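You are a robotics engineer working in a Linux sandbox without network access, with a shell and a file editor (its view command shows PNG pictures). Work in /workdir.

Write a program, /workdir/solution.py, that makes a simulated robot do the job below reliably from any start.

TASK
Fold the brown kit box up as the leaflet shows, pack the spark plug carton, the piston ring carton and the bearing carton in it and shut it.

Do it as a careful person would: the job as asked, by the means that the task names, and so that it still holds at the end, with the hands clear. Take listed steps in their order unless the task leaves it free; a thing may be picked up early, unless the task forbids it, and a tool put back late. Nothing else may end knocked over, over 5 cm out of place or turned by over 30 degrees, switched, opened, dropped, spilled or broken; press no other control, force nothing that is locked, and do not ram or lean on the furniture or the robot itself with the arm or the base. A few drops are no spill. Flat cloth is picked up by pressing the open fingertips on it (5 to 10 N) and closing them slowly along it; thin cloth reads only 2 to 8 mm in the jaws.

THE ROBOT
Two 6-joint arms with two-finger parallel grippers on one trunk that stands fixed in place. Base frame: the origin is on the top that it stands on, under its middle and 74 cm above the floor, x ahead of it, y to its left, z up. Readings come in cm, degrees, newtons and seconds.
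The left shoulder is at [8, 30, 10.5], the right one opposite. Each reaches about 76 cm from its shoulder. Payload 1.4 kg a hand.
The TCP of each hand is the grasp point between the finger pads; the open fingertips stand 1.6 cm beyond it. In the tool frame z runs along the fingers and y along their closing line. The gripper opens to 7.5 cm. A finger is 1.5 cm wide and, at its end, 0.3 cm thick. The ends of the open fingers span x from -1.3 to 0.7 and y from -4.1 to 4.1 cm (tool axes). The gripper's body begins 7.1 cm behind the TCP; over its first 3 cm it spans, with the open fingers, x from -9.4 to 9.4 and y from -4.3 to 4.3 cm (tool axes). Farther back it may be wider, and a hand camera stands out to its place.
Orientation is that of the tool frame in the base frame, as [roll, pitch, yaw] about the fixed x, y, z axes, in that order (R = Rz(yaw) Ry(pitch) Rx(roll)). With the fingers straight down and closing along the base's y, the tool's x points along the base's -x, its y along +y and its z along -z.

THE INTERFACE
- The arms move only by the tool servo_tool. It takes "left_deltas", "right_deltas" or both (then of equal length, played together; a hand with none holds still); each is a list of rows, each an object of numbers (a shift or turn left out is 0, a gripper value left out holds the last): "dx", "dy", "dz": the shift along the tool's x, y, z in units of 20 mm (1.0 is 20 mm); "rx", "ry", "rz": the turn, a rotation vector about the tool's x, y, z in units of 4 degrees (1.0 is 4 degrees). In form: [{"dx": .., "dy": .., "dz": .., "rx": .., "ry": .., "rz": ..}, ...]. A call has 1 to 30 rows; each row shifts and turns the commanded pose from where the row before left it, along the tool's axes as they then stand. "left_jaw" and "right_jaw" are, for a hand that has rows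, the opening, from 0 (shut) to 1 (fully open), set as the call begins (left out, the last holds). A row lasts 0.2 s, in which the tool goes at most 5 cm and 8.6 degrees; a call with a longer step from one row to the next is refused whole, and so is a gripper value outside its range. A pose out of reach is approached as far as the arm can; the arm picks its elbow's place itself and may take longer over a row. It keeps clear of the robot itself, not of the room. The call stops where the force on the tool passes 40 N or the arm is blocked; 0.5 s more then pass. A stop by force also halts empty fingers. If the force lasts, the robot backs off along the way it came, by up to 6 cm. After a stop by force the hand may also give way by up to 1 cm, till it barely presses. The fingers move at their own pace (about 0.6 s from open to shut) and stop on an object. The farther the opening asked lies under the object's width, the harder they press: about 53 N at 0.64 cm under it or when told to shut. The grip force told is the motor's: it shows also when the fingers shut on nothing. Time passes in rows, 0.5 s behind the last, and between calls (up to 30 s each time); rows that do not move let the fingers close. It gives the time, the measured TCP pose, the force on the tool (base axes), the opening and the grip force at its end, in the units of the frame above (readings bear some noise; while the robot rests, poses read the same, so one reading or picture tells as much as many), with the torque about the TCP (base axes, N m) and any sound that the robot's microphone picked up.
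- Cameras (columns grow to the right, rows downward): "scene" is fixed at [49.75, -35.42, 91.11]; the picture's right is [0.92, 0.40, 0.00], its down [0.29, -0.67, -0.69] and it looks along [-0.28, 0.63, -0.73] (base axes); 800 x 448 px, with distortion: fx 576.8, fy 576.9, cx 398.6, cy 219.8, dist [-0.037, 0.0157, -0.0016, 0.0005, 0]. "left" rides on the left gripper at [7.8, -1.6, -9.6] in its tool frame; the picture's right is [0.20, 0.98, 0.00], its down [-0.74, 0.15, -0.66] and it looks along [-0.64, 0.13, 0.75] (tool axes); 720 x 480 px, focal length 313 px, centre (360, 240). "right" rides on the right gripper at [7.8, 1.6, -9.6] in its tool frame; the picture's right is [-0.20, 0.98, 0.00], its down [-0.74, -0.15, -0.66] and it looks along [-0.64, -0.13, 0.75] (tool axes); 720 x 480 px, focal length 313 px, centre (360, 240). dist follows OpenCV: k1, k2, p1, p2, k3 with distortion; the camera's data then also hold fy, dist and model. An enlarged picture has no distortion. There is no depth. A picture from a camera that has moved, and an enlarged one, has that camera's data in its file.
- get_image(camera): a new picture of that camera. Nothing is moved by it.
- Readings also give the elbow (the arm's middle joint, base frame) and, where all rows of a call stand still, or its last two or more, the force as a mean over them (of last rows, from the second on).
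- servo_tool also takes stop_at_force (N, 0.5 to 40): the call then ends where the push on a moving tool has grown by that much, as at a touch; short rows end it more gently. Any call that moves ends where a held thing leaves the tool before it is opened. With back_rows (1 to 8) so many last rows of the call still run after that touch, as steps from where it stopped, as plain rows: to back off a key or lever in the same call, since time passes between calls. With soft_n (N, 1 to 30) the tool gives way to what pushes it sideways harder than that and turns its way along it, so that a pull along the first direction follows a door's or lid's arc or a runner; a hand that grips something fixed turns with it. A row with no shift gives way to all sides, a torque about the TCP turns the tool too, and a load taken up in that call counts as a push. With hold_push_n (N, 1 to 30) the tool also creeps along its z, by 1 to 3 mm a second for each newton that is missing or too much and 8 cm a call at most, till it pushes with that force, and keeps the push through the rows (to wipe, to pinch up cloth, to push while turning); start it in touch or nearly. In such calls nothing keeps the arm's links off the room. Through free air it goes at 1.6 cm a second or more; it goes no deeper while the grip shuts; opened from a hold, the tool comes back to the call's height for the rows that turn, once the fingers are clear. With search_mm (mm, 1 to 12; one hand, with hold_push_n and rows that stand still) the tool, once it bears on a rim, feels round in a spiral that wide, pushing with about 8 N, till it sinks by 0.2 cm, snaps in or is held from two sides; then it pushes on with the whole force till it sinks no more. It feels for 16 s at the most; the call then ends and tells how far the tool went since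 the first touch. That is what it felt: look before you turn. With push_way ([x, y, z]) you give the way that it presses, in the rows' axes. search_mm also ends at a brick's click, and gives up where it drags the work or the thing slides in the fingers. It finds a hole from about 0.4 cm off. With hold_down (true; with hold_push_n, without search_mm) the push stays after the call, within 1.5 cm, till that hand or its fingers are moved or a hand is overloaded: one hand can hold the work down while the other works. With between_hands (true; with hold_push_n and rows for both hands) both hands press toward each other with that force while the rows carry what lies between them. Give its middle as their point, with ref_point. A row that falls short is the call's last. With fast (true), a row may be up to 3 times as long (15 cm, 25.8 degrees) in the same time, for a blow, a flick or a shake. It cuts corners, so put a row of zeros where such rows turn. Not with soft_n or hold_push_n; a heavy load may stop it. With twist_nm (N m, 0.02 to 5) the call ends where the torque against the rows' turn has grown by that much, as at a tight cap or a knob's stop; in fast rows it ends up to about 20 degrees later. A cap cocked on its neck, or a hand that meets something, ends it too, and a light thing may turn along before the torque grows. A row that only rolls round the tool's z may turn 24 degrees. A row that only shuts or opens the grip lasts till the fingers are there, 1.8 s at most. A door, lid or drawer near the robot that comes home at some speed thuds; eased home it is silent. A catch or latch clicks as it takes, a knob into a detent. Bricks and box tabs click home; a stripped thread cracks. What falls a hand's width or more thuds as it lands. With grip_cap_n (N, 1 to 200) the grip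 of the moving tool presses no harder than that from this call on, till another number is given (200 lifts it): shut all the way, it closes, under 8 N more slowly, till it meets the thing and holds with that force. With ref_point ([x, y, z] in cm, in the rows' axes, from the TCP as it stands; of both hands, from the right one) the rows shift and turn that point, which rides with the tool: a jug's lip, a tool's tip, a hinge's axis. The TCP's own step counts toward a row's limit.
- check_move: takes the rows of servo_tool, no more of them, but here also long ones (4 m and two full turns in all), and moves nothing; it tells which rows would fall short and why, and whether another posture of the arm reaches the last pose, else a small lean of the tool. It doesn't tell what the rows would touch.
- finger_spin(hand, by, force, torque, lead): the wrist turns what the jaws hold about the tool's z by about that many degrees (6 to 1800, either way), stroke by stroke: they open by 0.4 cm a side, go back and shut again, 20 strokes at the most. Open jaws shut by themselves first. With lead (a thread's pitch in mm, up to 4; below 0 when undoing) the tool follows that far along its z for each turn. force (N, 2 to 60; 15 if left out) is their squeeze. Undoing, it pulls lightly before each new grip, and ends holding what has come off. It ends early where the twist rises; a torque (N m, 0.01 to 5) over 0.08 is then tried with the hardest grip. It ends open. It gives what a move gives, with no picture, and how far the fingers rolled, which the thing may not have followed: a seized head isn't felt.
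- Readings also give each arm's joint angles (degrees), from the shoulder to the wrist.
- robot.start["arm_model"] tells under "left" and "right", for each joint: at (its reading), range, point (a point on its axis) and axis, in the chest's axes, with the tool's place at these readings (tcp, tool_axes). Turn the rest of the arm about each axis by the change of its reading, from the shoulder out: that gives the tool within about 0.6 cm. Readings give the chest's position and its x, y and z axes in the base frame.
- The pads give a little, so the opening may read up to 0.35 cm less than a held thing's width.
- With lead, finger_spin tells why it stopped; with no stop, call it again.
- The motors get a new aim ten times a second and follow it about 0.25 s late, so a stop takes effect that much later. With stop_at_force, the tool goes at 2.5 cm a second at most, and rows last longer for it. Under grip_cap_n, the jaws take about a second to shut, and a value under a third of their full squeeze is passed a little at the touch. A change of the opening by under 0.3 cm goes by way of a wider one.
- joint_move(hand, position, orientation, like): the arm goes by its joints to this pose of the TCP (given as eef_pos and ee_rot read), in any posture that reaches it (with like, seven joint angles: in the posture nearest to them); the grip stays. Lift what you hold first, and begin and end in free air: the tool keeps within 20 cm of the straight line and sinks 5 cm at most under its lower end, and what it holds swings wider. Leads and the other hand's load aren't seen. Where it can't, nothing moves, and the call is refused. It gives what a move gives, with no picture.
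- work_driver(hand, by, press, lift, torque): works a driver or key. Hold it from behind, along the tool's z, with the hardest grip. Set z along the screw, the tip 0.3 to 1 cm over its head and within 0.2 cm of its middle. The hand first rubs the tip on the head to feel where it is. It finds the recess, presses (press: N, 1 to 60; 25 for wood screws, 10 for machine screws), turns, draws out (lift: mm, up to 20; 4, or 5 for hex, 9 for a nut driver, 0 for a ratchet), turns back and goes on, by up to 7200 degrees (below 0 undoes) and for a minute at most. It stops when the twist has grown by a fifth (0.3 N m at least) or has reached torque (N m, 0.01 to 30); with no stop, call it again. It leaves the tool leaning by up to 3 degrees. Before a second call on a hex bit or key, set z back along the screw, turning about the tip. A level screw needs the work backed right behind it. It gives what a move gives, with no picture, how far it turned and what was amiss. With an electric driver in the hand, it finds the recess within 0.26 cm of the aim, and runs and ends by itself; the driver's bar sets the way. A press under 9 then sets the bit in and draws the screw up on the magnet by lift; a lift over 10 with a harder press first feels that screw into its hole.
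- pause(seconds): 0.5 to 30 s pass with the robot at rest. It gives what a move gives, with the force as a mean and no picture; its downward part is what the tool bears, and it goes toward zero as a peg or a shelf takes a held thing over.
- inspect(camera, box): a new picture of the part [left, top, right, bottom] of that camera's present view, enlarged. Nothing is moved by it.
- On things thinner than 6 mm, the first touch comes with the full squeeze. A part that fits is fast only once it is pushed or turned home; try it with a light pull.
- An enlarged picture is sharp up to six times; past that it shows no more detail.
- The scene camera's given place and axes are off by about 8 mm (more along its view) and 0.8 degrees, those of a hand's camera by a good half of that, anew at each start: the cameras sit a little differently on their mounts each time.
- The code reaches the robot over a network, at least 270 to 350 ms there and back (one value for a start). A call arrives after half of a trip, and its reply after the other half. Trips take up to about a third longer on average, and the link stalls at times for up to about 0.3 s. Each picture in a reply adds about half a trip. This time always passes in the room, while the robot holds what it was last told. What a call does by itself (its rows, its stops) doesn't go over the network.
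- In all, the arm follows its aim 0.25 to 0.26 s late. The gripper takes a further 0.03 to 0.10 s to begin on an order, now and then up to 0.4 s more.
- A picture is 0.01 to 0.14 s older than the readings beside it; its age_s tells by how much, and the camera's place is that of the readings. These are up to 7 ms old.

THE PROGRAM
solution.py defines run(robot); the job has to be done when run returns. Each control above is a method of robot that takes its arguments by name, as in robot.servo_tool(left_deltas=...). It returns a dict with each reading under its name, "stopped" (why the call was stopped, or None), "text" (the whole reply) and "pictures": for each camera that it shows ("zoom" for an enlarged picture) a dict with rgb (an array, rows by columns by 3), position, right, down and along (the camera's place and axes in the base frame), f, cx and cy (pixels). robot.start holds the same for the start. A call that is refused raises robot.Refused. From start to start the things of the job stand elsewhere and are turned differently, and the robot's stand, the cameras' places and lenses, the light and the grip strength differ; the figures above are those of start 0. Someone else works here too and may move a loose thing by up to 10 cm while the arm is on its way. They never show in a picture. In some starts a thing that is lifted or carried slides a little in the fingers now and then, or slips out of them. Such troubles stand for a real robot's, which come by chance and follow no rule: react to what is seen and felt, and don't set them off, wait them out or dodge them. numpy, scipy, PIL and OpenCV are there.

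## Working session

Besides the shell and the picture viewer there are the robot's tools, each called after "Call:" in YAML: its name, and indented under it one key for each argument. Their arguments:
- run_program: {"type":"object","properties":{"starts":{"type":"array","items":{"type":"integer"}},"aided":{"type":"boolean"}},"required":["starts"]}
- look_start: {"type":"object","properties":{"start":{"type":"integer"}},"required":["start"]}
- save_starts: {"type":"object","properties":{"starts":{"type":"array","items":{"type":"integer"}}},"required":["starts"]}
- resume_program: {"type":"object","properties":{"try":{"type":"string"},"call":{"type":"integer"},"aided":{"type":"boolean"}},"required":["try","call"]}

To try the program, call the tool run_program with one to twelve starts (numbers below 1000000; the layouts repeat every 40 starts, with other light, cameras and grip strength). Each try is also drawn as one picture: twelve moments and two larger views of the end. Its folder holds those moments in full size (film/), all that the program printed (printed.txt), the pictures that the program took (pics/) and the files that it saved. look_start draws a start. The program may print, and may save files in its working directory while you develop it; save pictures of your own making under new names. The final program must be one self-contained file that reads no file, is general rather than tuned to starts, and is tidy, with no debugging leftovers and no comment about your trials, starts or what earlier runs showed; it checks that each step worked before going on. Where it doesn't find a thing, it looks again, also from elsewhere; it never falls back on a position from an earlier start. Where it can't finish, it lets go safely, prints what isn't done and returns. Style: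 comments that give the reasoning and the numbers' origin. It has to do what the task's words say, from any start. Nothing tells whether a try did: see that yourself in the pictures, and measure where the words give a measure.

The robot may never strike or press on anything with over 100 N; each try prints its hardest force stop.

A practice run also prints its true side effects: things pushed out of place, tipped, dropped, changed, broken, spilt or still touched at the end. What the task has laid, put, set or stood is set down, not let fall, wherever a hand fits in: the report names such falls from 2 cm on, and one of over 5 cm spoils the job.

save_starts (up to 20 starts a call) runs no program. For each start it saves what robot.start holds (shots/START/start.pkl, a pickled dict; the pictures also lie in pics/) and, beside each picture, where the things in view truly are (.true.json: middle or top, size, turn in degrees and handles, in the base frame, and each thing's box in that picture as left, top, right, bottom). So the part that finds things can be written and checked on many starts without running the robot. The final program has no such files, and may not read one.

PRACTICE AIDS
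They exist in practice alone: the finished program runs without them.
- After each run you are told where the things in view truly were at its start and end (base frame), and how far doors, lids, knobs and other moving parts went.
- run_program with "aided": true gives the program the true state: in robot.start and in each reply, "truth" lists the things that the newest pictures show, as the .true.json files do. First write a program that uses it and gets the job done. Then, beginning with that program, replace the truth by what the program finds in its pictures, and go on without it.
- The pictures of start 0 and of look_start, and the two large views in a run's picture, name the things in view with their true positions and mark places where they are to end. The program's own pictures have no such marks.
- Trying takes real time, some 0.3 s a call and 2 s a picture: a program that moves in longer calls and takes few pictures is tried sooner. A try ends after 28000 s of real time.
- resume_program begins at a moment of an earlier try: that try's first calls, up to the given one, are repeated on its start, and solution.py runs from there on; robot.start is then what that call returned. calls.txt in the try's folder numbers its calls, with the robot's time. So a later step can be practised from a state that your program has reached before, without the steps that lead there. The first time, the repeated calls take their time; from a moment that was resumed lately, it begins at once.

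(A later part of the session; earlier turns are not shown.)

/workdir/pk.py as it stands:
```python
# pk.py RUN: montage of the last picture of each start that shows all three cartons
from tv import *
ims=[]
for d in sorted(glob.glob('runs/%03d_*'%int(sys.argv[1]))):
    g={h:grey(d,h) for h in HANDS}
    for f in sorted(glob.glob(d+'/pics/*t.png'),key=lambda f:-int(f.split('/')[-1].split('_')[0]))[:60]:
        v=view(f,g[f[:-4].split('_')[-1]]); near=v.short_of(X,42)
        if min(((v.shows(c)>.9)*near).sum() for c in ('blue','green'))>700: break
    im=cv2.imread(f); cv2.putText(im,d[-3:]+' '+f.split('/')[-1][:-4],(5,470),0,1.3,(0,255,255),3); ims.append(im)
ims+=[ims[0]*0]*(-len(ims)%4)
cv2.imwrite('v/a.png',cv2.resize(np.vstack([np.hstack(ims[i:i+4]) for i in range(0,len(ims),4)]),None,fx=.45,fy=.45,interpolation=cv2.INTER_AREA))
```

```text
truly, at the end (base frame, cm): brown kit box inside top [28.4, 1.5, 0.3], turned -165.0 degrees; spares tray middle [28.9, 32.3, 0.5], turned -133.0 degrees; brown kit box wall top middle [26.6, 8.0, 5.5], turned to 85.8 degrees (shut 90.0, open 0.0); brown kit box front wall middle [26.6, 8.4, 2.8], turned to 89.5 degrees (shut 90.0, open 0.0); brown kit box inner wall middle [26.7, 7.7, 2.9], turned to 93.5 degrees (shut 90.0, open 0.0); brown kit box lid flap middle [26.9, 7.2, 2.8], turned to 85.5 degrees (shut 90.0, open 0.0); brown kit box left side middle [37.2, 4.1, 2.8], turned to 89.7 degrees (shut 90.0, open 0.0); brown kit box back wall middle [30.2, -5.1, 2.8], turned to 87.7 degrees (shut 90.0, open 0.0); brown kit box left lid wing middle [36.8, 3.5, 3.2], turned to 92.6 degrees (shut 90.0, open 0.0); brown kit box lid middle [28.6, 1.0, 5.2], turned to 94.3 degrees (shut 90.0, open 0.0); brown kit box right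 side middle [19.6, -0.7, 2.8], turned to 91.3 degrees (shut 90.0, open 0.0)
truly, parts that move: brown kit box lid flap turns from 90 (shut) to 0 (open) degrees: 0 at the start, -0.1 to 123.5 on the way, 85.5 at the end; brown kit box left lid wing turns from 90 (shut) to 0 (open) degrees: 0 at the start, 0 to 158.1 on the way, 92.6 at the end; brown kit box lid turns from 90 (shut) to 0 (open) degrees: 0 at the start, -1 to 94.4 on the way, 94.3 at the end; brown kit box left front ear turns from 90 (shut) to 0 (open) degrees: -0 at the start, -47.5 to 166 on the way, 89.6 at the end; brown kit box left back ear turns from 90 (shut) to 0 (open) degrees: 0 at the start, -47.8 to 166 on the way, 89.5 at the end; brown kit box back wall turns from 90 (shut) to 0 (open) degrees: -0 at the start, -1 to 90.6 on the way, 87.7 at the end; brown kit box right lid wing turns from 90 (shut) to 0 (open) degrees: 0 at the start, 0 to 156 on the way, 91.5 at the end; brown kit box left side turns from 90 (shut) to 0 (open) degrees: -0 at the start, -0 to 153.3 on the way, 89.7 at the end
Backing off: the box is no longer where it was

start 261: the program ran to its end; ended at 2000 s after 771 calls; force stops 0; side effects: none; picture: runs/071_start261/film.png
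truly, at the start (base frame, cm): brown kit box middle [19.6, 4.3, 0.2], turned -129.0 degrees; spark plug carton middle [26.7, -25.4, 1.5], turned 0.0 degrees; brown kit box inside top [19.8, 4.2, 0.3], turned -129.0 degrees; piston ring carton middle [26.6, -33.2, 1.3], turned 0.0 degrees; bearing carton middle [26.6, -41.6, 1.4], turned 0.0 degrees; spares tray middle [26.6, -33.6, 0.5], turned 0.0 degrees; red work t-shirt middle [56.8, 39.7, 4.4], its own corners (two of the hem, then the upper outer ends) [[66.2, 40.5, 0.4], [55.8, 37.8, 0.2], [64.9, 52.6, 1.2], [63.7, 33.8, 0.1]], the middle of its top edge [45.8, 42.9, 0.4], 12% lying open; brown kit box lid flap middle [40.8, -12.8, 0.2], turned to 0.0 degrees (shut 90.0, open 0.0); brown kit box right lid wing middle [27.6, -15.9, 0.2], turned to 0.0 degrees (shut 90.0, open 0.0); blue work shorts middle [56.6, -40.1, 3.4], its own corners (two of the hem, then the upper outer ends) [[61.2, -41.1, 0.1], [60.3, -28.2, 0.1], [49.9, -28.3, 0.5], [47.3, -43.1, 0.2]], the middle of its top edge [54.6, -32.5, 0.1], 18% lying open; brown kit box left side middle [27.1, 13.5, 0.2], turned to -0.0 degrees (shut 90.0, open 0.0); brown kit box left front ear middle [19.7, 19.5, 0.2], turned to -0.0 degrees (shut 90.0, open 0.0); brown kit box left back ear middle [34.5, 7.5, 0.2], turned to 0.0 degrees (shut 90.0, open 0.0); brown kit box lid middle [34.1, -7.4, 0.2], turned to -0.0 degrees (shut 90.0, open 0.0); brown kit box right back ear middle [19.6, -10.8, 0.2], turned to 0.0 degrees (shut 90.0, open 0.0); brown kit box left lid wing middle [41.1, 0.7, 0.2], turned to 0.0 degrees (shut 90.0, open 0.0)
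truly, at the end (base frame, cm): spares tray middle [25.7, -33.7, 0.5], turned 2.0 degrees; red work t-shirt middle [56.8, 39.7, 4.4], its own corners (two of the hem, then the upper outer ends) [[66.2, 40.5, 0.4], [55.8, 37.8, 0.2], [64.9, 52.6, 1.2], [63.7, 33.8, 0.1]], the middle of its top edge [45.8, 42.9, 0.4], 12% lying open; brown kit box wall top middle [28.3, -9.8, 5.5], turned to 91.0 degrees (shut 90.0, open 0.0); blue work shorts middle [56.6, -40.1, 3.4], its own corners (two of the hem, then the upper outer ends) [[61.2, -41.1, 0.1], [60.3, -28.2, 0.1], [49.9, -28.3, 0.5], [47.3, -43.1, 0.2]], the middle of its top edge [54.6, -32.5, 0.1], 18% lying open; brown kit box front wall middle [28.3, -10.1, 2.8], turned to 89.5 degrees (shut 90.0, open 0.0); brown kit box inner wall middle [28.4, -9.4, 2.8], turned to 88.2 degrees (shut 90.0, open 0.0); brown kit box lid flap middle [28.6, -9.0, 2.7], turned to 85.3 degrees (shut 90.0, open 0.0); brown kit box right side middle [38.9, -5.9, 2.8], turned to 90.0 degrees (shut 90.0, open 0.0); brown kit box back wall middle [32.0, 3.3, 2.8], turned to 88.0 degrees (shut 90.0, open 0.0); brown kit box lid middle [30.3, -2.8, 5.2], turned to 94.4 degrees (shut 90.0, open 0.0); brown kit box left lid wing middle [21.9, -0.7, 3.2], turned to 91.9 degrees (shut 90.0, open 0.0); brown kit box left side middle [21.4, -1.0, 2.8], turned to 91.4 degrees (shut 90.0, open 0.0); box folding leaflet middle [59.9, 1.2, 13.3], turned -84.0 degrees
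truly, parts that move: brown kit box lid flap turns from 90 (shut) to 0 (open) degrees: 0 at the start, 0 to 119.2 on the way, 85.3 at the end; brown kit box right lid wing turns from 90 (shut) to 0 (open) degrees: 0 at the start, 0 to 159.2 on the way, 93.3 at the end; brown kit box left side turns from 90 (shut) to 0 (open) degrees: -0 at the start, -0 to 153.8 on the way, 91.4 at the end; brown kit box left front ear turns from 90 (shut) to 0 (open) degrees: -0 at the start, -49.4 to 158.3 on the way, 89.6 at the end; brown kit box left back ear turns from 90 (shut) to 0 (open) degrees: 0 at the start, -49.8 to 163.5 on the way, 92.4 at the end; brown kit box lid turns from 90 (shut) to 0 (open) degrees: -0 at the start, -1.5 to 94.5 on the way, 94.4 at the end; brown kit box right back ear turns from 90 (shut) to 0 (open) degrees: 0 at the start, -45.3 to 168 on the way, 96.3 at the end; brown kit box left lid wing turns from 90 (shut) to 0 (open) degrees: 0 at the start, 0 to 156.1 on the way, 91.9 at the end

start 269: the program ran to its end; ended at 1878 s after 733 calls; force stops 1, the hardest at 40 N; side effects: none; picture: runs/071_start269/film.png
truly, at the start (base frame, cm): brown kit box middle [22.8, -9.3, 0.2], turned 74.0 degrees; spark plug carton middle [34.3, 16.7, 1.5], turned -137.0 degrees; brown kit box inside top [22.6, -9.2, 0.3], turned 74.0 degrees; piston ring carton middle [29.0, 22.4, 1.3], turned -137.0 degrees; bearing carton middle [23.3, 28.6, 1.4], turned -137.0 degrees; spares tray middle [28.7, 22.7, 0.5], turned -137.0 degrees; brown kit box left front ear middle [28.6, -23.3, 0.2], turned to -0.0 degrees (shut 90.0, open 0.0); brown kit box inner wall middle [37.6, -13.6, 0.2], turned to -0.0 degrees (shut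 90.0, open 0.0); brown kit box wall top middle [34.8, -12.8, 0.2], turned to -0.0 degrees (shut 90.0, open 0.0); brown kit box front wall middle [32.0, -12.0, 0.2], turned to -0.0 degrees (shut 90.0, open 0.0); brown kit box left side middle [19.5, -20.6, 0.2], turned to -0.0 degrees (shut 90.0, open 0.0); brown kit box right front ear middle [35.2, -0.6, 0.2], turned to -0.0 degrees (shut 90.0, open 0.0); brown kit box right side middle [26.0, 2.1, 0.2], turned to -0.0 degrees (shut 90.0, open 0.0); brown kit box left back ear middle [10.3, -18.0, 0.2], turned to 0.0 degrees (shut 90.0, open 0.0); brown kit box back wall middle [13.6, -6.6, 0.2], turned to -0.0 degrees (shut 90.0, open 0.0); brown kit box right lid wing middle [7.5, 6.2, 0.2], turned to 0.0 degrees (shut 90.0, open 0.0)
truly, at the end (base frame, cm): spares tray middle [28.4, 22.4, 0.5], turned -136.0 degrees; brown kit box back wall middle [33.3, -12.5, 2.8], turned to 87.8 degrees (shut 90.0, open 0.0); brown kit box lid middle [31.5, -6.4, 5.2], turned to 94.8 degrees (shut 90.0, open 0.0); brown kit box right side middle [22.6, -8.4, 2.8], turned to 91.3 degrees (shut 90.0, open 0.0); brown kit box left side middle [40.0, -3.2, 2.8], turned to 91.4 degrees (shut 90.0, open 0.0); brown kit box wall top middle [29.4, 0.6, 5.5], turned to 89.1 degrees (shut 90.0, open 0.0); brown kit box front wall middle [29.3, 0.9, 2.8], turned to 89.5 degrees (shut 90.0, open 0.0)
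truly, parts that move: brown kit box left front ear turns from 90 (shut) to 0 (open) degrees: -0 at the start, -42.1 to 162.2 on the way, 89.6 at the end; brown kit box inner wall turns from 90 (shut) to 0 (open) degrees: -0 at the start, -0.3 to 110.5 on the way, 90.1 at the end; brown kit box wall top turns from 90 (shut) to 0 (open) degrees: -0 at the start, -0.8 to 96.9 on the way, 89.1 at the end; brown kit box front wall turns from 90 (shut) to 0 (open) degrees: -0 at the start, -0.4 to 90.6 on the way, 89.5 at the end; brown kit box left side turns from 90 (shut) to 0 (open) degrees: -0 at the start, -0 to 151.9 on the way, 91.4 at the end; brown kit box right front ear turns from 90 (shut) to 0 (open) degrees: -0 at the start, -41.8 to 160.5 on the way, 89.6 at the end; brown kit box right side turns from 90 (shut) to 0 (open) degrees: -0 at the start, -0 to 151.9 on the way, 91.3 at the end; brown kit box left back ear turns from 90 (shut) to 0 (open) degrees: 0 at the start, -42.5 to 165.1 on the way, 90.6 at the end
Backing off: stopped in row 9 (right hand): the force on the tool passed its limit at 40 N (the readings are from after the stop); the commanded pose is now the measured one
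Backing off: the box is no longer where it was
```

```bash
cd /workdir && cmp solution.py old/final_071.py && echo same && python3 pk.py 071; ls runs/071_start276 runs/071_start276/pics | tail -80; cat runs/071_start276/printed.txt
```

```text
same
679_right.json
679_right.png
685_left.json
685_left.png
696_left.json
696_left.png
704_left.json
704_left.png
706_left.json
706_left.png
708_left.json
708_left.png
713_left.json
713_left.png
722_left.json
722_left.png
731_left.json
731_left.png
733_left.json
733_left.png
735_right.json
735_right.png
738_left.json
738_left.png
747_left.json
747_left.png
755_left.json
755_left.png
756_right.json
756_right.png
758_left.json
758_left.png
766_left.json
766_left.png
768_left.json
768_left.png
771_left.json
771_left.png
780_left.json
780_left.png
789_right.json
789_right.png
792_right.json
792_right.png
794_left.json
794_left.png
796_left.json
796_left.png
798_left.json
798_left.png
805_left.json
805_left.png
807_left.json
807_left.png
809_left.json
809_left.png
811_left.json
811_left.png
813_left.json
813_left.png
815_right.json
815_right.png
817_left.json
817_left.png
819_right.json
819_right.png
821_left.json
821_left.png
823_right.json
823_right.png
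825_left.json
825_left.png
827_right.json
827_right.png
829_left.json
829_left.png
832_left.json
832_left.png
834_left.json
834_left.png
Backing off: the box is no longer where it was
Stopped: the box is not to be seen. Not done: put the tray back.
```

View /workdir/v/a.png

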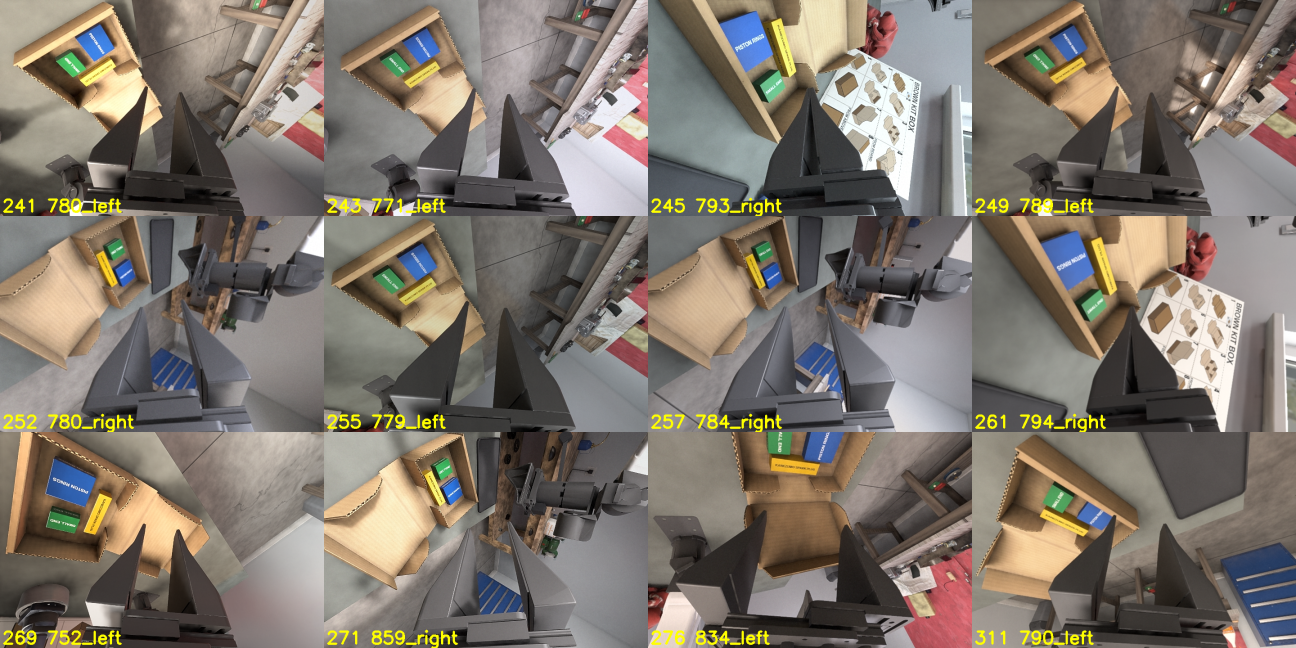

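```bash
cd /workdir && tail -90 runs/071_start276/calls.txt | cut -c1-220; cat src/f_job.py | sed -n 1,400p
```

```text
684 1727.9 s servo_tool
685 1733.8 s servo_tool
686 1735.0 s servo_tool
687 1735.3 s get_image
688 1738.2 s servo_tool
689 1739.2 s servo_tool
690 1740.3 s servo_tool
691 1742.3 s servo_tool
692 1744.4 s servo_tool
693 1746.2 s servo_tool
694 1748.4 s servo_tool
695 1748.8 s get_image
696 1749.6 s get_image
697 1766.9 s servo_tool
698 1767.3 s get_image
699 1769.3 s servo_tool
700 1770.7 s servo_tool
701 1773.0 s servo_tool
702 1774.7 s servo_tool
703 1776.0 s servo_tool
704 1777.4 s servo_tool
705 1780.0 s servo_tool
706 1780.3 s get_image
707 1787.8 s servo_tool
708 1788.1 s get_image
709 1794.5 s servo_tool
710 1794.8 s get_image
711 1796.7 s servo_tool
712 1799.2 s servo_tool
713 1802.7 s servo_tool
714 1805.1 s servo_tool
715 1809.4 s servo_tool
716 1811.4 s servo_tool
717 1813.0 s servo_tool
718 1816.6 s servo_tool
719 1816.9 s get_image
720 1821.1 s servo_tool
721 1823.6 s servo_tool
722 1825.8 s servo_tool
723 1827.6 s servo_tool
724 1832.2 s servo_tool
725 1834.7 s servo_tool
726 1839.0 s servo_tool
727 1841.5 s servo_tool
728 1841.8 s get_image
729 1862.1 s servo_tool
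730 1864.6 s servo_tool
731 1864.9 s get_image
732 1870.4 s servo_tool
733 1870.7 s get_image
734 1877.6 s servo_tool
735 1878.0 s get_image
736 1882.4 s servo_tool
737 1882.8 s get_image
738 1893.7 s servo_tool
739 1896.7 s servo_tool
740 1898.7 s servo_tool
741 1902.0 s servo_tool
742 1905.0 s servo_tool
743 1905.3 s get_image
744 1913.7 s servo_tool
745 1914.0 s get_image
746 1920.3 s servo_tool
747 1920.6 s get_image
748 1926.5 s servo_tool
749 1926.9 s get_image
750 1932.0 s servo_tool
751 1932.3 s get_image
752 1934.4 s servo_tool
753 1934.8 s get_image
754 1939.8 s servo_tool
755 1940.2 s get_image
756 1945.5 s servo_tool
757 1945.9 s get_image
758 1950.0 s servo_tool
759 1950.4 s get_image
760 1954.8 s servo_tool
761 1955.0 s get_image
762 1957.4 s servo_tool
763 1957.7 s get_image
764 1961.3 s servo_tool
765 1961.7 s get_image
766 1980.2 s servo_tool
767 1980.5 s get_image
768 2006.3 s servo_tool
769 2006.7 s get_image
770 2026.6 s servo_tool
771 2027.0 s get_image
772 2060.9 s servo_tool
773 2063.6 s servo_tool


# ---------------------------------------------------------------- the job

FLIPS = (1, -1)
ORIGIN = (0, 0, 0)
# A script, the ways to put the hands to the box for it, and the angles that it should leave.
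Task = namedtuple("Task", "script ways outcome")
AMPLE = 3.5  # room that still suffices when the box comes to lie 2 cm or 5 degrees off
# The pole and the arms' feet; only flat card passes under them.
POSTS = vec((0, 0), *choices([5], (-36, -30, -24, 24, 30, 36)))
# Where each carton goes on the box's floor, and the heading along which the jaws close there. All keep
# 1 cm or more from one another and from where the lid's wings and flap come down.
BERTHS = {"spark plug carton": (0, 3.6, 90), "piston ring carton": (-3.4, -1.4, 0), "bearing carton": (3.5, -1.1, 0)}


def frames_of(places):
    x, y, yaw = np.reshape(places, (-1, 3)).T
    return np.array([[cos(yaw), -sin(yaw), 0 * x, x], [sin(yaw), cos(yaw), 0 * x, y],
                     [0 * x, 0 * x, 1 + 0 * x, 0 * x], [0 * x, 0 * x, 0 * x, 1 + 0 * x]]).transpose(2, 0, 1)


def is_near(place, goal, distance, turn):
    return np.hypot(*(goal - place)[:2]) < distance and abs(wrap(goal[2] - place[2])) < turn


def holds(tilts, spots):
    """The ways to put a hand to a thing, the plainest first."""
    return [(hand, flip, tilt, spot) for tilt, spot, hand, flip in choices(tilts, spots, HANDS, FLIPS)]


def facing(tilts, *more):
    """The ways for a hand to work on the end of the box that faces its arm, camera and fingers pointing outward."""
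    return [(hand, SIDE[hand], -tilt * SIDE[hand], *rest) for tilt, *rest, hand in choices(tilts, *more, HANDS)]


def roomiest(script, ways, frame=np.eye(4), *card):
    """The first way to play a script that has ample room, else the one with the most; and that room."""
    best = (ways[0], -np.inf)
    for way in ways:
        if (room := script_room(script(*way), [frame], *card)[0]) > best[1]:
            best = (way, room)
        if room > 2.5:
            break
    return best


def slide_way(thing, goal, turn, low, high):
    """Places that lead a thing to goal, drawn in where it would reach beyond the least or the greatest x and y."""
    shift = (goal - thing.place)[:2]
    way = thing.place + np.linspace(0, 1, 3 + int(np.hypot(*shift) / 4 + abs(turn) / 10))[:, None] * (*shift, turn)
    reach = frames_of(way)[:, :2, :3] @ np.vstack(thing.at(ORIGIN).pieces()).T
    way[1:-1, :2] = np.clip(way[:, :2], low - reach.min(2), high - reach.max(2))[1:-1]
    return way


def tray_way(tray, goal):
    return slide_way(tray, goal, wrap(goal[2] - tray.place[2]), (12, -99), (FAR_LIMIT, 99))


def drag_ways(box, places):
    """A pressed panel resists being turned, the less the farther it slides meanwhile. So the best spots
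    for the fingertips are those with the longest way; they must also be clear of edges that stand up."""
    spots = vec(*choices((-8.5, 8.5), (-7, 0, 7)), *choices((-7, 7), [20]), *choices([0], (-12, 0, 10, 17, 24)))
    spots = spots[np.linalg.norm(spots[:, None] - box.standing()[:, :2], axis=2).min(1, initial=99) > 9.5]
    tracks = frames_of(places)[:, :2] @ np.insert(spots, [2, 2], (0, 1), 1).T
    lengths = np.linalg.norm(np.diff(tracks[:8], axis=0), axis=1).sum(0)
    order = [index for index in np.argsort(-lengths) if lengths[index] > 0.4 * lengths.max()]
    return [way for spot in spots[order] for way in holds((0, 15, -15), [tuple(spot)])]


def attempts(count, complaint):
    """Counts the tries at a step, and gives up with the complaint if the loop is not left before they run out."""
    yield from range(count)
    raise Trouble(complaint)


def edge_spots(name):
    """Where along its crease a panel has a straight edge for the fingers, clear of the inner wall's tabs."""
    reach = 0.5 if "wing" in name else 1.8 if name == "inner wall" else 3
    return 0, -reach, reach


def pinching(name):
    return Task(partial(pinch_up, name=name), holds((0, -10, 10), edge_spots(name)), {name: 24})


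def creasing(name, top, rest):
    """A side that is folded far over bends its ears back against the bench."""
    ears = {ear: -18 for ear in FOLDS if PANELS[ear][0] == name and top > 135}
    ways = holds((0, -12, 12, -20, 20) + (-27, 27) * (name in WINGS and top > 135), edge_spots(name))
    return Task(partial(crease_over, name=name, top=top), ways, {name: rest, **ears})


def setting(name, angle, rest):
    return Task(partial(set_wall, name=name, angle=angle), holds((0, 20, -20, 35, -35), [0]), {name: rest})


class Job:
    """The steps of the job. It keeps what was last seen of each thing, and how often each way to do a task failed."""

    def __init__(self, arms, eyes):
        self.arms, self.eyes = arms, eyes
        self.box = self.tray = self.tray_home = self.cartons = self.tray_hand = None
        self.wary, self.failures = True, Counter()

    # ------------------------------------------------------------ looking and acting

    def look(self, *outcomes, places=()):
        """Finds the box after a step that should have left it with one of these sets of angles,
        or at one of these places."""
        guesses = [*map(self.box.folded, outcomes), *map(self.box.at, places), self.box]
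        self.keep_above(guesses)
        self.box = self.eyes.find_box(guesses, outcomes[0] if outcomes else ())
        self.keep_above([self.box])

    def keep_above(self, boxes):
        self.arms.safe_height = max(9, *(box.edge_points()[:, 2].max() + 2.5 for box in boxes))

    def fix_angles(self, angles):
        """From now on these creases are held by the box itself, so their angles need not be seen."""
        self.eyes.locked.update(angles)
        self.box = self.box.folded(angles)

    def check_unmoved(self, hand):
        """Someone may have moved the box while the hand was on its way. After an alarm it is looked for
        with care, so the next check is left out."""
        self.wary = not self.wary or self.eyes.glance(hand, self.box) is not None
        if not self.wary:
            raise Trouble("the box is no longer where it was")

    def play(self, steps, frame=np.eye(4), away=HANDS, check=False):
        """Plays steps in a frame; the hands that are away travel there first. Tells whether all went through."""
        arms, away, leader = self.arms, set(away), steps[0].hand
        aims = [postures(step.aims, [frame], step.hand)[0] if step.aims else [] for step in steps]
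        try:
            if away:
                own = np.vstack([q for step, q in zip(steps, aims) if step.hand == leader and step.aims])
                gap = arms_gap({leader: own, OTHER[leader]: arms.posture(OTHER[leader])}).min()
                if gap < 5 or arms.route(leader, tool_pose(own[0], leader))[1] < 1:
                    arms.park(OTHER[leader])
            for step, q in zip(steps, aims):
                hand = step.hand
                way = [tool_pose(each, hand) for each in q]
                if hand in away:
                    away.remove(hand)
                    arms.travel(hand, way[0], step.jaw)
                    if check and hand == leader:
                        self.check_unmoved(hand)
                arms.move(hand, way, step.jaw, step.grip, step.step, still=step.still)
                if step.exact:
                    arms.settle(hand)
        except Trouble as trouble:
            print("Backing off:", trouble)
            arms.back_off()
            return False
        return True

    def untried(self, ways, purpose):
        """The ways that have failed least at this."""
        least = min(self.failures[way, purpose] for way in ways)
        return [way for way in ways if self.failures[way, purpose] == least]

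    def work(self, task, *other_outcomes):
        """Does a task in the best of its ways, and looks at what came of it. Tells whether it was played to its end."""
        purpose = tuple(task.outcome.items())
        way = self.make_room(task._replace(ways=self.untried(task.ways, purpose)))
        played = self.play(task.script(self.box.at(ORIGIN), *way), self.box.frame, check=True)
        self.look(task.outcome, *other_outcomes)
        short = any(self.box.angles[name] < 0.75 * angle for name, angle in task.outcome.items() if angle > 20)
        self.failures[way, purpose] += self.wary and (short or not played)
        return played

    def slide(self, script, ways, places, check=True):
        """Slides a thing through as many of these places as one hold lasts. Gives where it may have got to."""
        ways = self.untried(ways, "slide")
        for count in np.unique(np.geomspace(2, len(places), 8).round().astype(int))[::-1]:
            sliding = partial(script, frames=frames_of(places[:count]))
            way, room = roomiest(sliding, ways)
            if room > 1.5:
                break
        if self.play(sliding(*way), check=check):
            return places[[count - 1]]
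        self.failures[way, "slide"] += 1
        return places[[count // 2, count - 1]]

    # ------------------------------------------------------------ making room

    def clear_at(self, box, places, margin, slack=0):
        """Whether the box would lie clear of the robot and the leaflet at each place, and by margin of the tray."""
        outline = box.at(ORIGIN).edge_points()[::6]
        points = np.einsum("fij,nj->fni", frames_of(places)[:, :3], np.insert(outline, 3, 1, 1))
        at_post = ((np.linalg.norm(points[:, :, None, :2] - POSTS, axis=3).min(2) < 7 - min(slack, 2))
                   & (outline[:, 2] > 0.7))
        return ~((self.tray.distance(points) < margin) | at_post | (points[..., 0] > FAR_LIMIT + min(slack, 1))).any(1)

    def box_way(self, goal, turn):
        """Places that lead the box to goal, 2.5 cm clear of the tray."""
        side = SIDE[self.tray_hand]
        near, far = sorted((side * (min(side * self.tray.pieces()[0][:, 1]) - 2.5), -99 * side))
        return slide_way(self.box, goal, turn, (-8, near), (FAR_LIMIT - 0.1, far))

    def way_to(self, goal):
        """The better of the two ways round to goal, after the count of its places that are not clear."""
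        turn = wrap(goal[2] - self.box.place[2])
        turns = [turn] + [turn - np.copysign(360, turn)] * int(abs(turn) > 120)
        ways = [self.box_way(goal, turn) for turn in turns]
        return min(((np.sum(~self.clear_at(self.box, way, 1)[2:]), way) for way in ways), key=first)

    def move_box(self, goal):
        """Slides the box by a side that stands, or else under the fingertips, for as long as it comes nearer."""
        for attempt in range(8):
            before, box, places = self.box.place, self.box.at(ORIGIN), self.way_to(goal)[1]
            if walls := [name for name in SIDES if box.angles[name] > 50]:
                ends = self.slide(partial(slide_box, box), holds((0, 20, -20), walls), places)
            else:
                ends = self.slide(drag, drag_ways(box, places), places)
            self.look(places=ends)
            if is_near(self.box.place, goal, 3, 7) or len(ends) == 1 and is_near(self.box.place, before, 0.7, 2):
                return

    def move_tray(self, goal):
        """Slides the tray by its rim, taken where the fingers are clear of the cartons. Those ride along."""
        for attempt in range(6):
            if is_near(self.tray.place, goal, 2, 8):
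                return
            tray = self.tray
            cartons = np.vstack([carton.pieces(7)[0] for carton in self.cartons.values()])
            ways = holds((0, 12, -12), choices((6.3, -6.3), (0, -7, 7), [0]) + choices([0], (12.3, -12.3), [90]))
            rooms = [finger_room(slide_tray(*way, [tray.frame] * 2)[1].aims[0].pose, 3.2, cartons) for way in ways]
            ways = [way for way, room in zip(ways, rooms) if room >= min(0.6, np.median(rooms))]
            end = self.slide(slide_tray, ways, tray_way(tray, goal), check=False)[0]
            self.tray = self.eyes.find_block(tray.at(end))
            for name, carton in self.cartons.items():
                if tray.distance(carton.frame[:3, 3]) < 0:
                    self.cartons[name] = carton.at(place_of(self.tray.frame @ np.linalg.inv(tray.frame) @ carton.frame))
        if not is_near(self.tray.place, goal, 4, 20):
            raise Trouble("the tray does not go where it should")

    def rooms_at(self, box, task, places):
        """The room that the best way to do a task has, with the box at each of these places."""
        rooms = np.zeros(len(places))
        for way in task.ways:
            short = rooms < AMPLE
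            room = script_room(task.script(box, *way), frames_of(places[short]), box.standing(task.outcome))
            rooms[short] = np.maximum(rooms[short], room)
        return rooms

    def station(self, tasks, around):
        """The place for the box that gives the arms most room for one task after another, and lies nearest."""
        boxes = list(itertools.accumulate((task.outcome for task in tasks), Box.folded, initial=self.box.at(ORIGIN)))
        places = vec(*choices(range(16, 35, 2), range(-24, 25, 2), range(-180, 180, 8)))
        costs = np.hypot(*(places - around).T[:2]) / 40 + abs(wrap(places[:, 2] - around[2])) / 120
        best = (-np.inf, self.box.place)
        for near in np.array_split(np.argsort(costs), 20):
            if best[0] > AMPLE - costs[near[0]]:
                break
            near = near[np.all([self.clear_at(box, places[near], 4.5) for box in boxes], 0)]
            worth = AMPLE - costs[near]
            for box, task in zip(boxes, tasks):
                near, worth = near[worth > best[0]], worth[worth > best[0]]
                worth = np.minimum(worth, self.rooms_at(box, task, places[near]) - costs[near])
            for index in np.argsort(-worth)[:4]:
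                place = places[near[index]]
                best = max(best, (worth[index] - self.way_to(place)[0] / 2, place), key=first)
        return best[1]

    def make_room(self, task):
        """The best way to do a task, after moving the box to where the arms have room for it."""
        for attempt in range(6):
            box = self.box.at(ORIGIN)
            way, room = roomiest(partial(task.script, box), task.ways, self.box.frame, box.standing(task.outcome))
            if room > 1.5 / (1 + attempt) and self.clear_at(box, [self.box.place], 3.5 / (1 + attempt), attempt)[0]:
                return way
            if not is_near(self.box.place, goal := self.station([task], self.box.place), 1.2, 2.5):
                self.move_box(goal)
        raise Trouble("there is no room for the arms")

    # ------------------------------------------------------------ the steps

    def clear_bench(self):
        """The hands can work together only in the middle, so the tray is slid aside for the while,
        crosswise before one arm. That arm gets the box's front, which is the shorter end."""
        self.box, self.tray, self.cartons = self.eyes.find_all()
        self.tray_hand = "left" if self.tray.place[1] > self.box.place[1] else "right"
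        side, yaw = SIDE[self.tray_hand], self.tray.place[2]
        if min(self.tray.pieces()[0][:, 1] * side) < 23:
            self.tray_home = self.tray.place
            self.move_tray(vec(29.5, 31 * side, yaw + wrap(90 - yaw, 180)))
            self.look()
        first_side = self.far_first(SIDES)[0]
        first_tasks = [pinching(first_side), creasing(first_side, 112, 62)]
        self.move_box(self.station(first_tasks, vec(22, 0, self.box.place[2])))
        self.box = self.eyes.find_box([self.box], count=8)

    def lift_edge(self, name):
        """At 19 degrees a panel's edge is 1.5 cm up and a finger passes under it with ease; at 13 it just does."""
        for attempt in attempts(12, f"the {name} does not come off the bench"):
            slope = self.box.angles[name] + (name == "inner wall") * self.box.angles["wall top"]
            if slope > np.clip(21 - 2 * attempt, 13, 19):
                return
            self.work(pinching(name))

    def fold_panel(self, name, top, rest):
        """One hold cannot turn from under a flat panel to far beyond upright, so a first fold ends at 112 degrees."""
        for attempt in attempts(6, f"the {name} does not stay up"):
            self.lift_edge(name)
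            if self.box.angles[name] < 45:
                self.work(creasing(name, 112, 62))
            if self.box.angles[name] >= 45 and top > 112:
                self.work(creasing(name, top, rest))
            if self.box.angles[name] > min(rest - 5, 84) - 2 * attempt:
                return

    def far_first(self, names):
        """The arms have most room at the side of the box that is turned away from them."""
        return sorted(names, key=lambda name: -self.box.crease(name)[0, 3])

    def set_side(self, name, least, most):
        """A crease rests anywhere within some 10 degrees, and springs back by 3 from where it is led."""
        now = self.box.angles[name]
        if not least <= now <= most:
            angle = most + 1 if now < least else most - 5
            self.work(setting(name, angle, most - 2))

    def raise_sides(self):
        for side in self.far_first(SIDES):
            self.fold_panel(side, 155, 89)
            # The inner wall's edge can be pinched up only while there is little in the hand's way.
            self.lift_edge("inner wall")

    def fold_ear(self, name, top):
        """The side leans out a little meanwhile, so that the ear swings in clear of the floor.
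        One that springs back too far is bent farther the next time."""
        side, ways = PANELS[name][0], choices(HANDS, FLIPS, (20, 35, 50))
        for attempt in attempts(5, f"the {name} does not stay in"):
            self.set_side(side, 76, 86)
            self.work(Task(partial(wipe_ear, name=name, top=top), ways, {side: 82, name: 92}))
            if self.box.angles[name] > 87 - 3 * attempt:
                return
            top += 3 * (self.box.angles[name] > 70)

    def fold_ears(self):
        for (end, top), side in choices((("back", 146), ("front", 144)), HANDS):
            self.fold_ear(f"{side} {end} ear", top)

    def crease_front(self):
        """Creases the front wall, then its top. The top is too narrow for its angle to be seen, and an inner wall
        that is folded instead looks much the same; so only a fold that was played through and is then seen counts."""
        inner = max(18, self.box.angles["inner wall"] - 10)
        led, creased = (dict(zip(FRONT, angles)) for angles in ((45, 5, inner), (25, 62, 12)))
        for attempt in attempts(8, "the front wall and its top do not stay folded"):
            if self.box.angles["front wall"] < 30:
                self.lift_edge("inner wall")
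                self.work(Task(lead_front, facing((10, 0, 20)), led))
            elif self.work(Task(crease_top, holds((0, 10, -10, 20, -20), (0, -2, 2)), creased)):
                if self.box.angles["wall top"] + self.box.angles["inner wall"] > 55:
                    return

    def lock_front(self):
        """Rolls the front wall over the ears. The sides must stand square by then, or the ears stick up
        under the wall top. A click tells that the tabs are in."""
        sprung, locked = (dict(zip(FRONT, angles)) for angles in ((52, 63, 30), (89.5, 84, 95)))
        self.crease_front()
        for attempt in attempts(7, "the inner wall's tabs do not click into their slots"):
            for name in self.far_first(SIDES) if self.box.angles["front wall"] <= 80 else ():
                self.set_side(name, 88, 93)
            self.arms.heard = ""
            self.work(Task(roll_front, facing((10, 0, 20)), locked), sprung)
            if "click" in self.arms.heard and self.box.angles["front wall"] > 80:
                self.fix_angles({**locked, **dict.fromkeys((*SIDES, "left front ear", "right front ear"), 90.3)})
                return

    def plan_transfer(self, name):
        """A hand, its holds at the carton and at the berth, and the carton's width between the jaws."""
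        carton, berth = self.cartons[name], self.box.frame @ planar(*BERTHS[name])
        edges = self.box.edge_points()
        around = np.vstack([edges[edges[:, 2] > 1]]
                           + [self.cartons[other].pieces(7)[0] for other in BERTHS if other != name])
        plans = []
        for hand, flip, tilt, axis, turn in choices(HANDS, FLIPS, (0, 15, -15, 30, -30), (0, 1), (0, 180)):
            width = carton.size[axis]
            ends = [Hold(carton.frame @ planar(0, 0, 90 * axis), flip, tilt),
                    Hold(berth @ planar(0, 0, turn), flip, tilt)]
            if width < OPEN - 1.5:
                room = script_room(take(hand, ends[0], OPEN) + lay(hand, ends[1], OPEN), [np.eye(4)])[0]
                fingers = [min(1, finger_room(hold.at(0, 0, 0.5).pose, width + wider, around))
                           for hold, wider in zip(ends, (2, 1))]
                plans.append((min(room, 1.5) + min(room, 4) / 8 + sum(fingers) - abs(tilt) / 100, hand, *ends, width))
        return max(plans, key=first)[1:]

    def transfer(self, name):
        """Takes a carton to its berth. Tells whether it was still in the jaws when they laid it down."""
        arms, carton = self.arms, self.cartons[name]
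        hand, source, berth, width = self.plan_transfer(name)
        # From just above it the camera sees the carton best, and whether it is still there.
        found = self.play(take(hand, source, OPEN)[:1]) and spot([self.eyes.picture(hand)], carton, 3, 0.3)
        if not found:
            return False
        source.frame = found.frame @ np.linalg.inv(carton.frame) @ source.frame
```

```bash
cd /workdir && python3 - <<'E'
import cv2,glob,numpy as np,os
fs=sorted(glob.glob('runs/071_start276/pics/*.png'))
fs=[f for f in fs if int(os.path.basename(f)[:3])>=755][:20]
ims=[]
for f in fs:
    im=cv2.resize(cv2.imread(f),(360,240))
    cv2.putText(im,os.path.basename(f),(2,232),0,0.6,(0,255,255),2)
    ims.append(im)
while len(ims)%4: ims.append(ims[0]*0)
cv2.imwrite('v/a.png',np.vstack([np.hstack(ims[i:i+4]) for i in range(0,len(ims),4)]))
E
```

```text
(no output)
```

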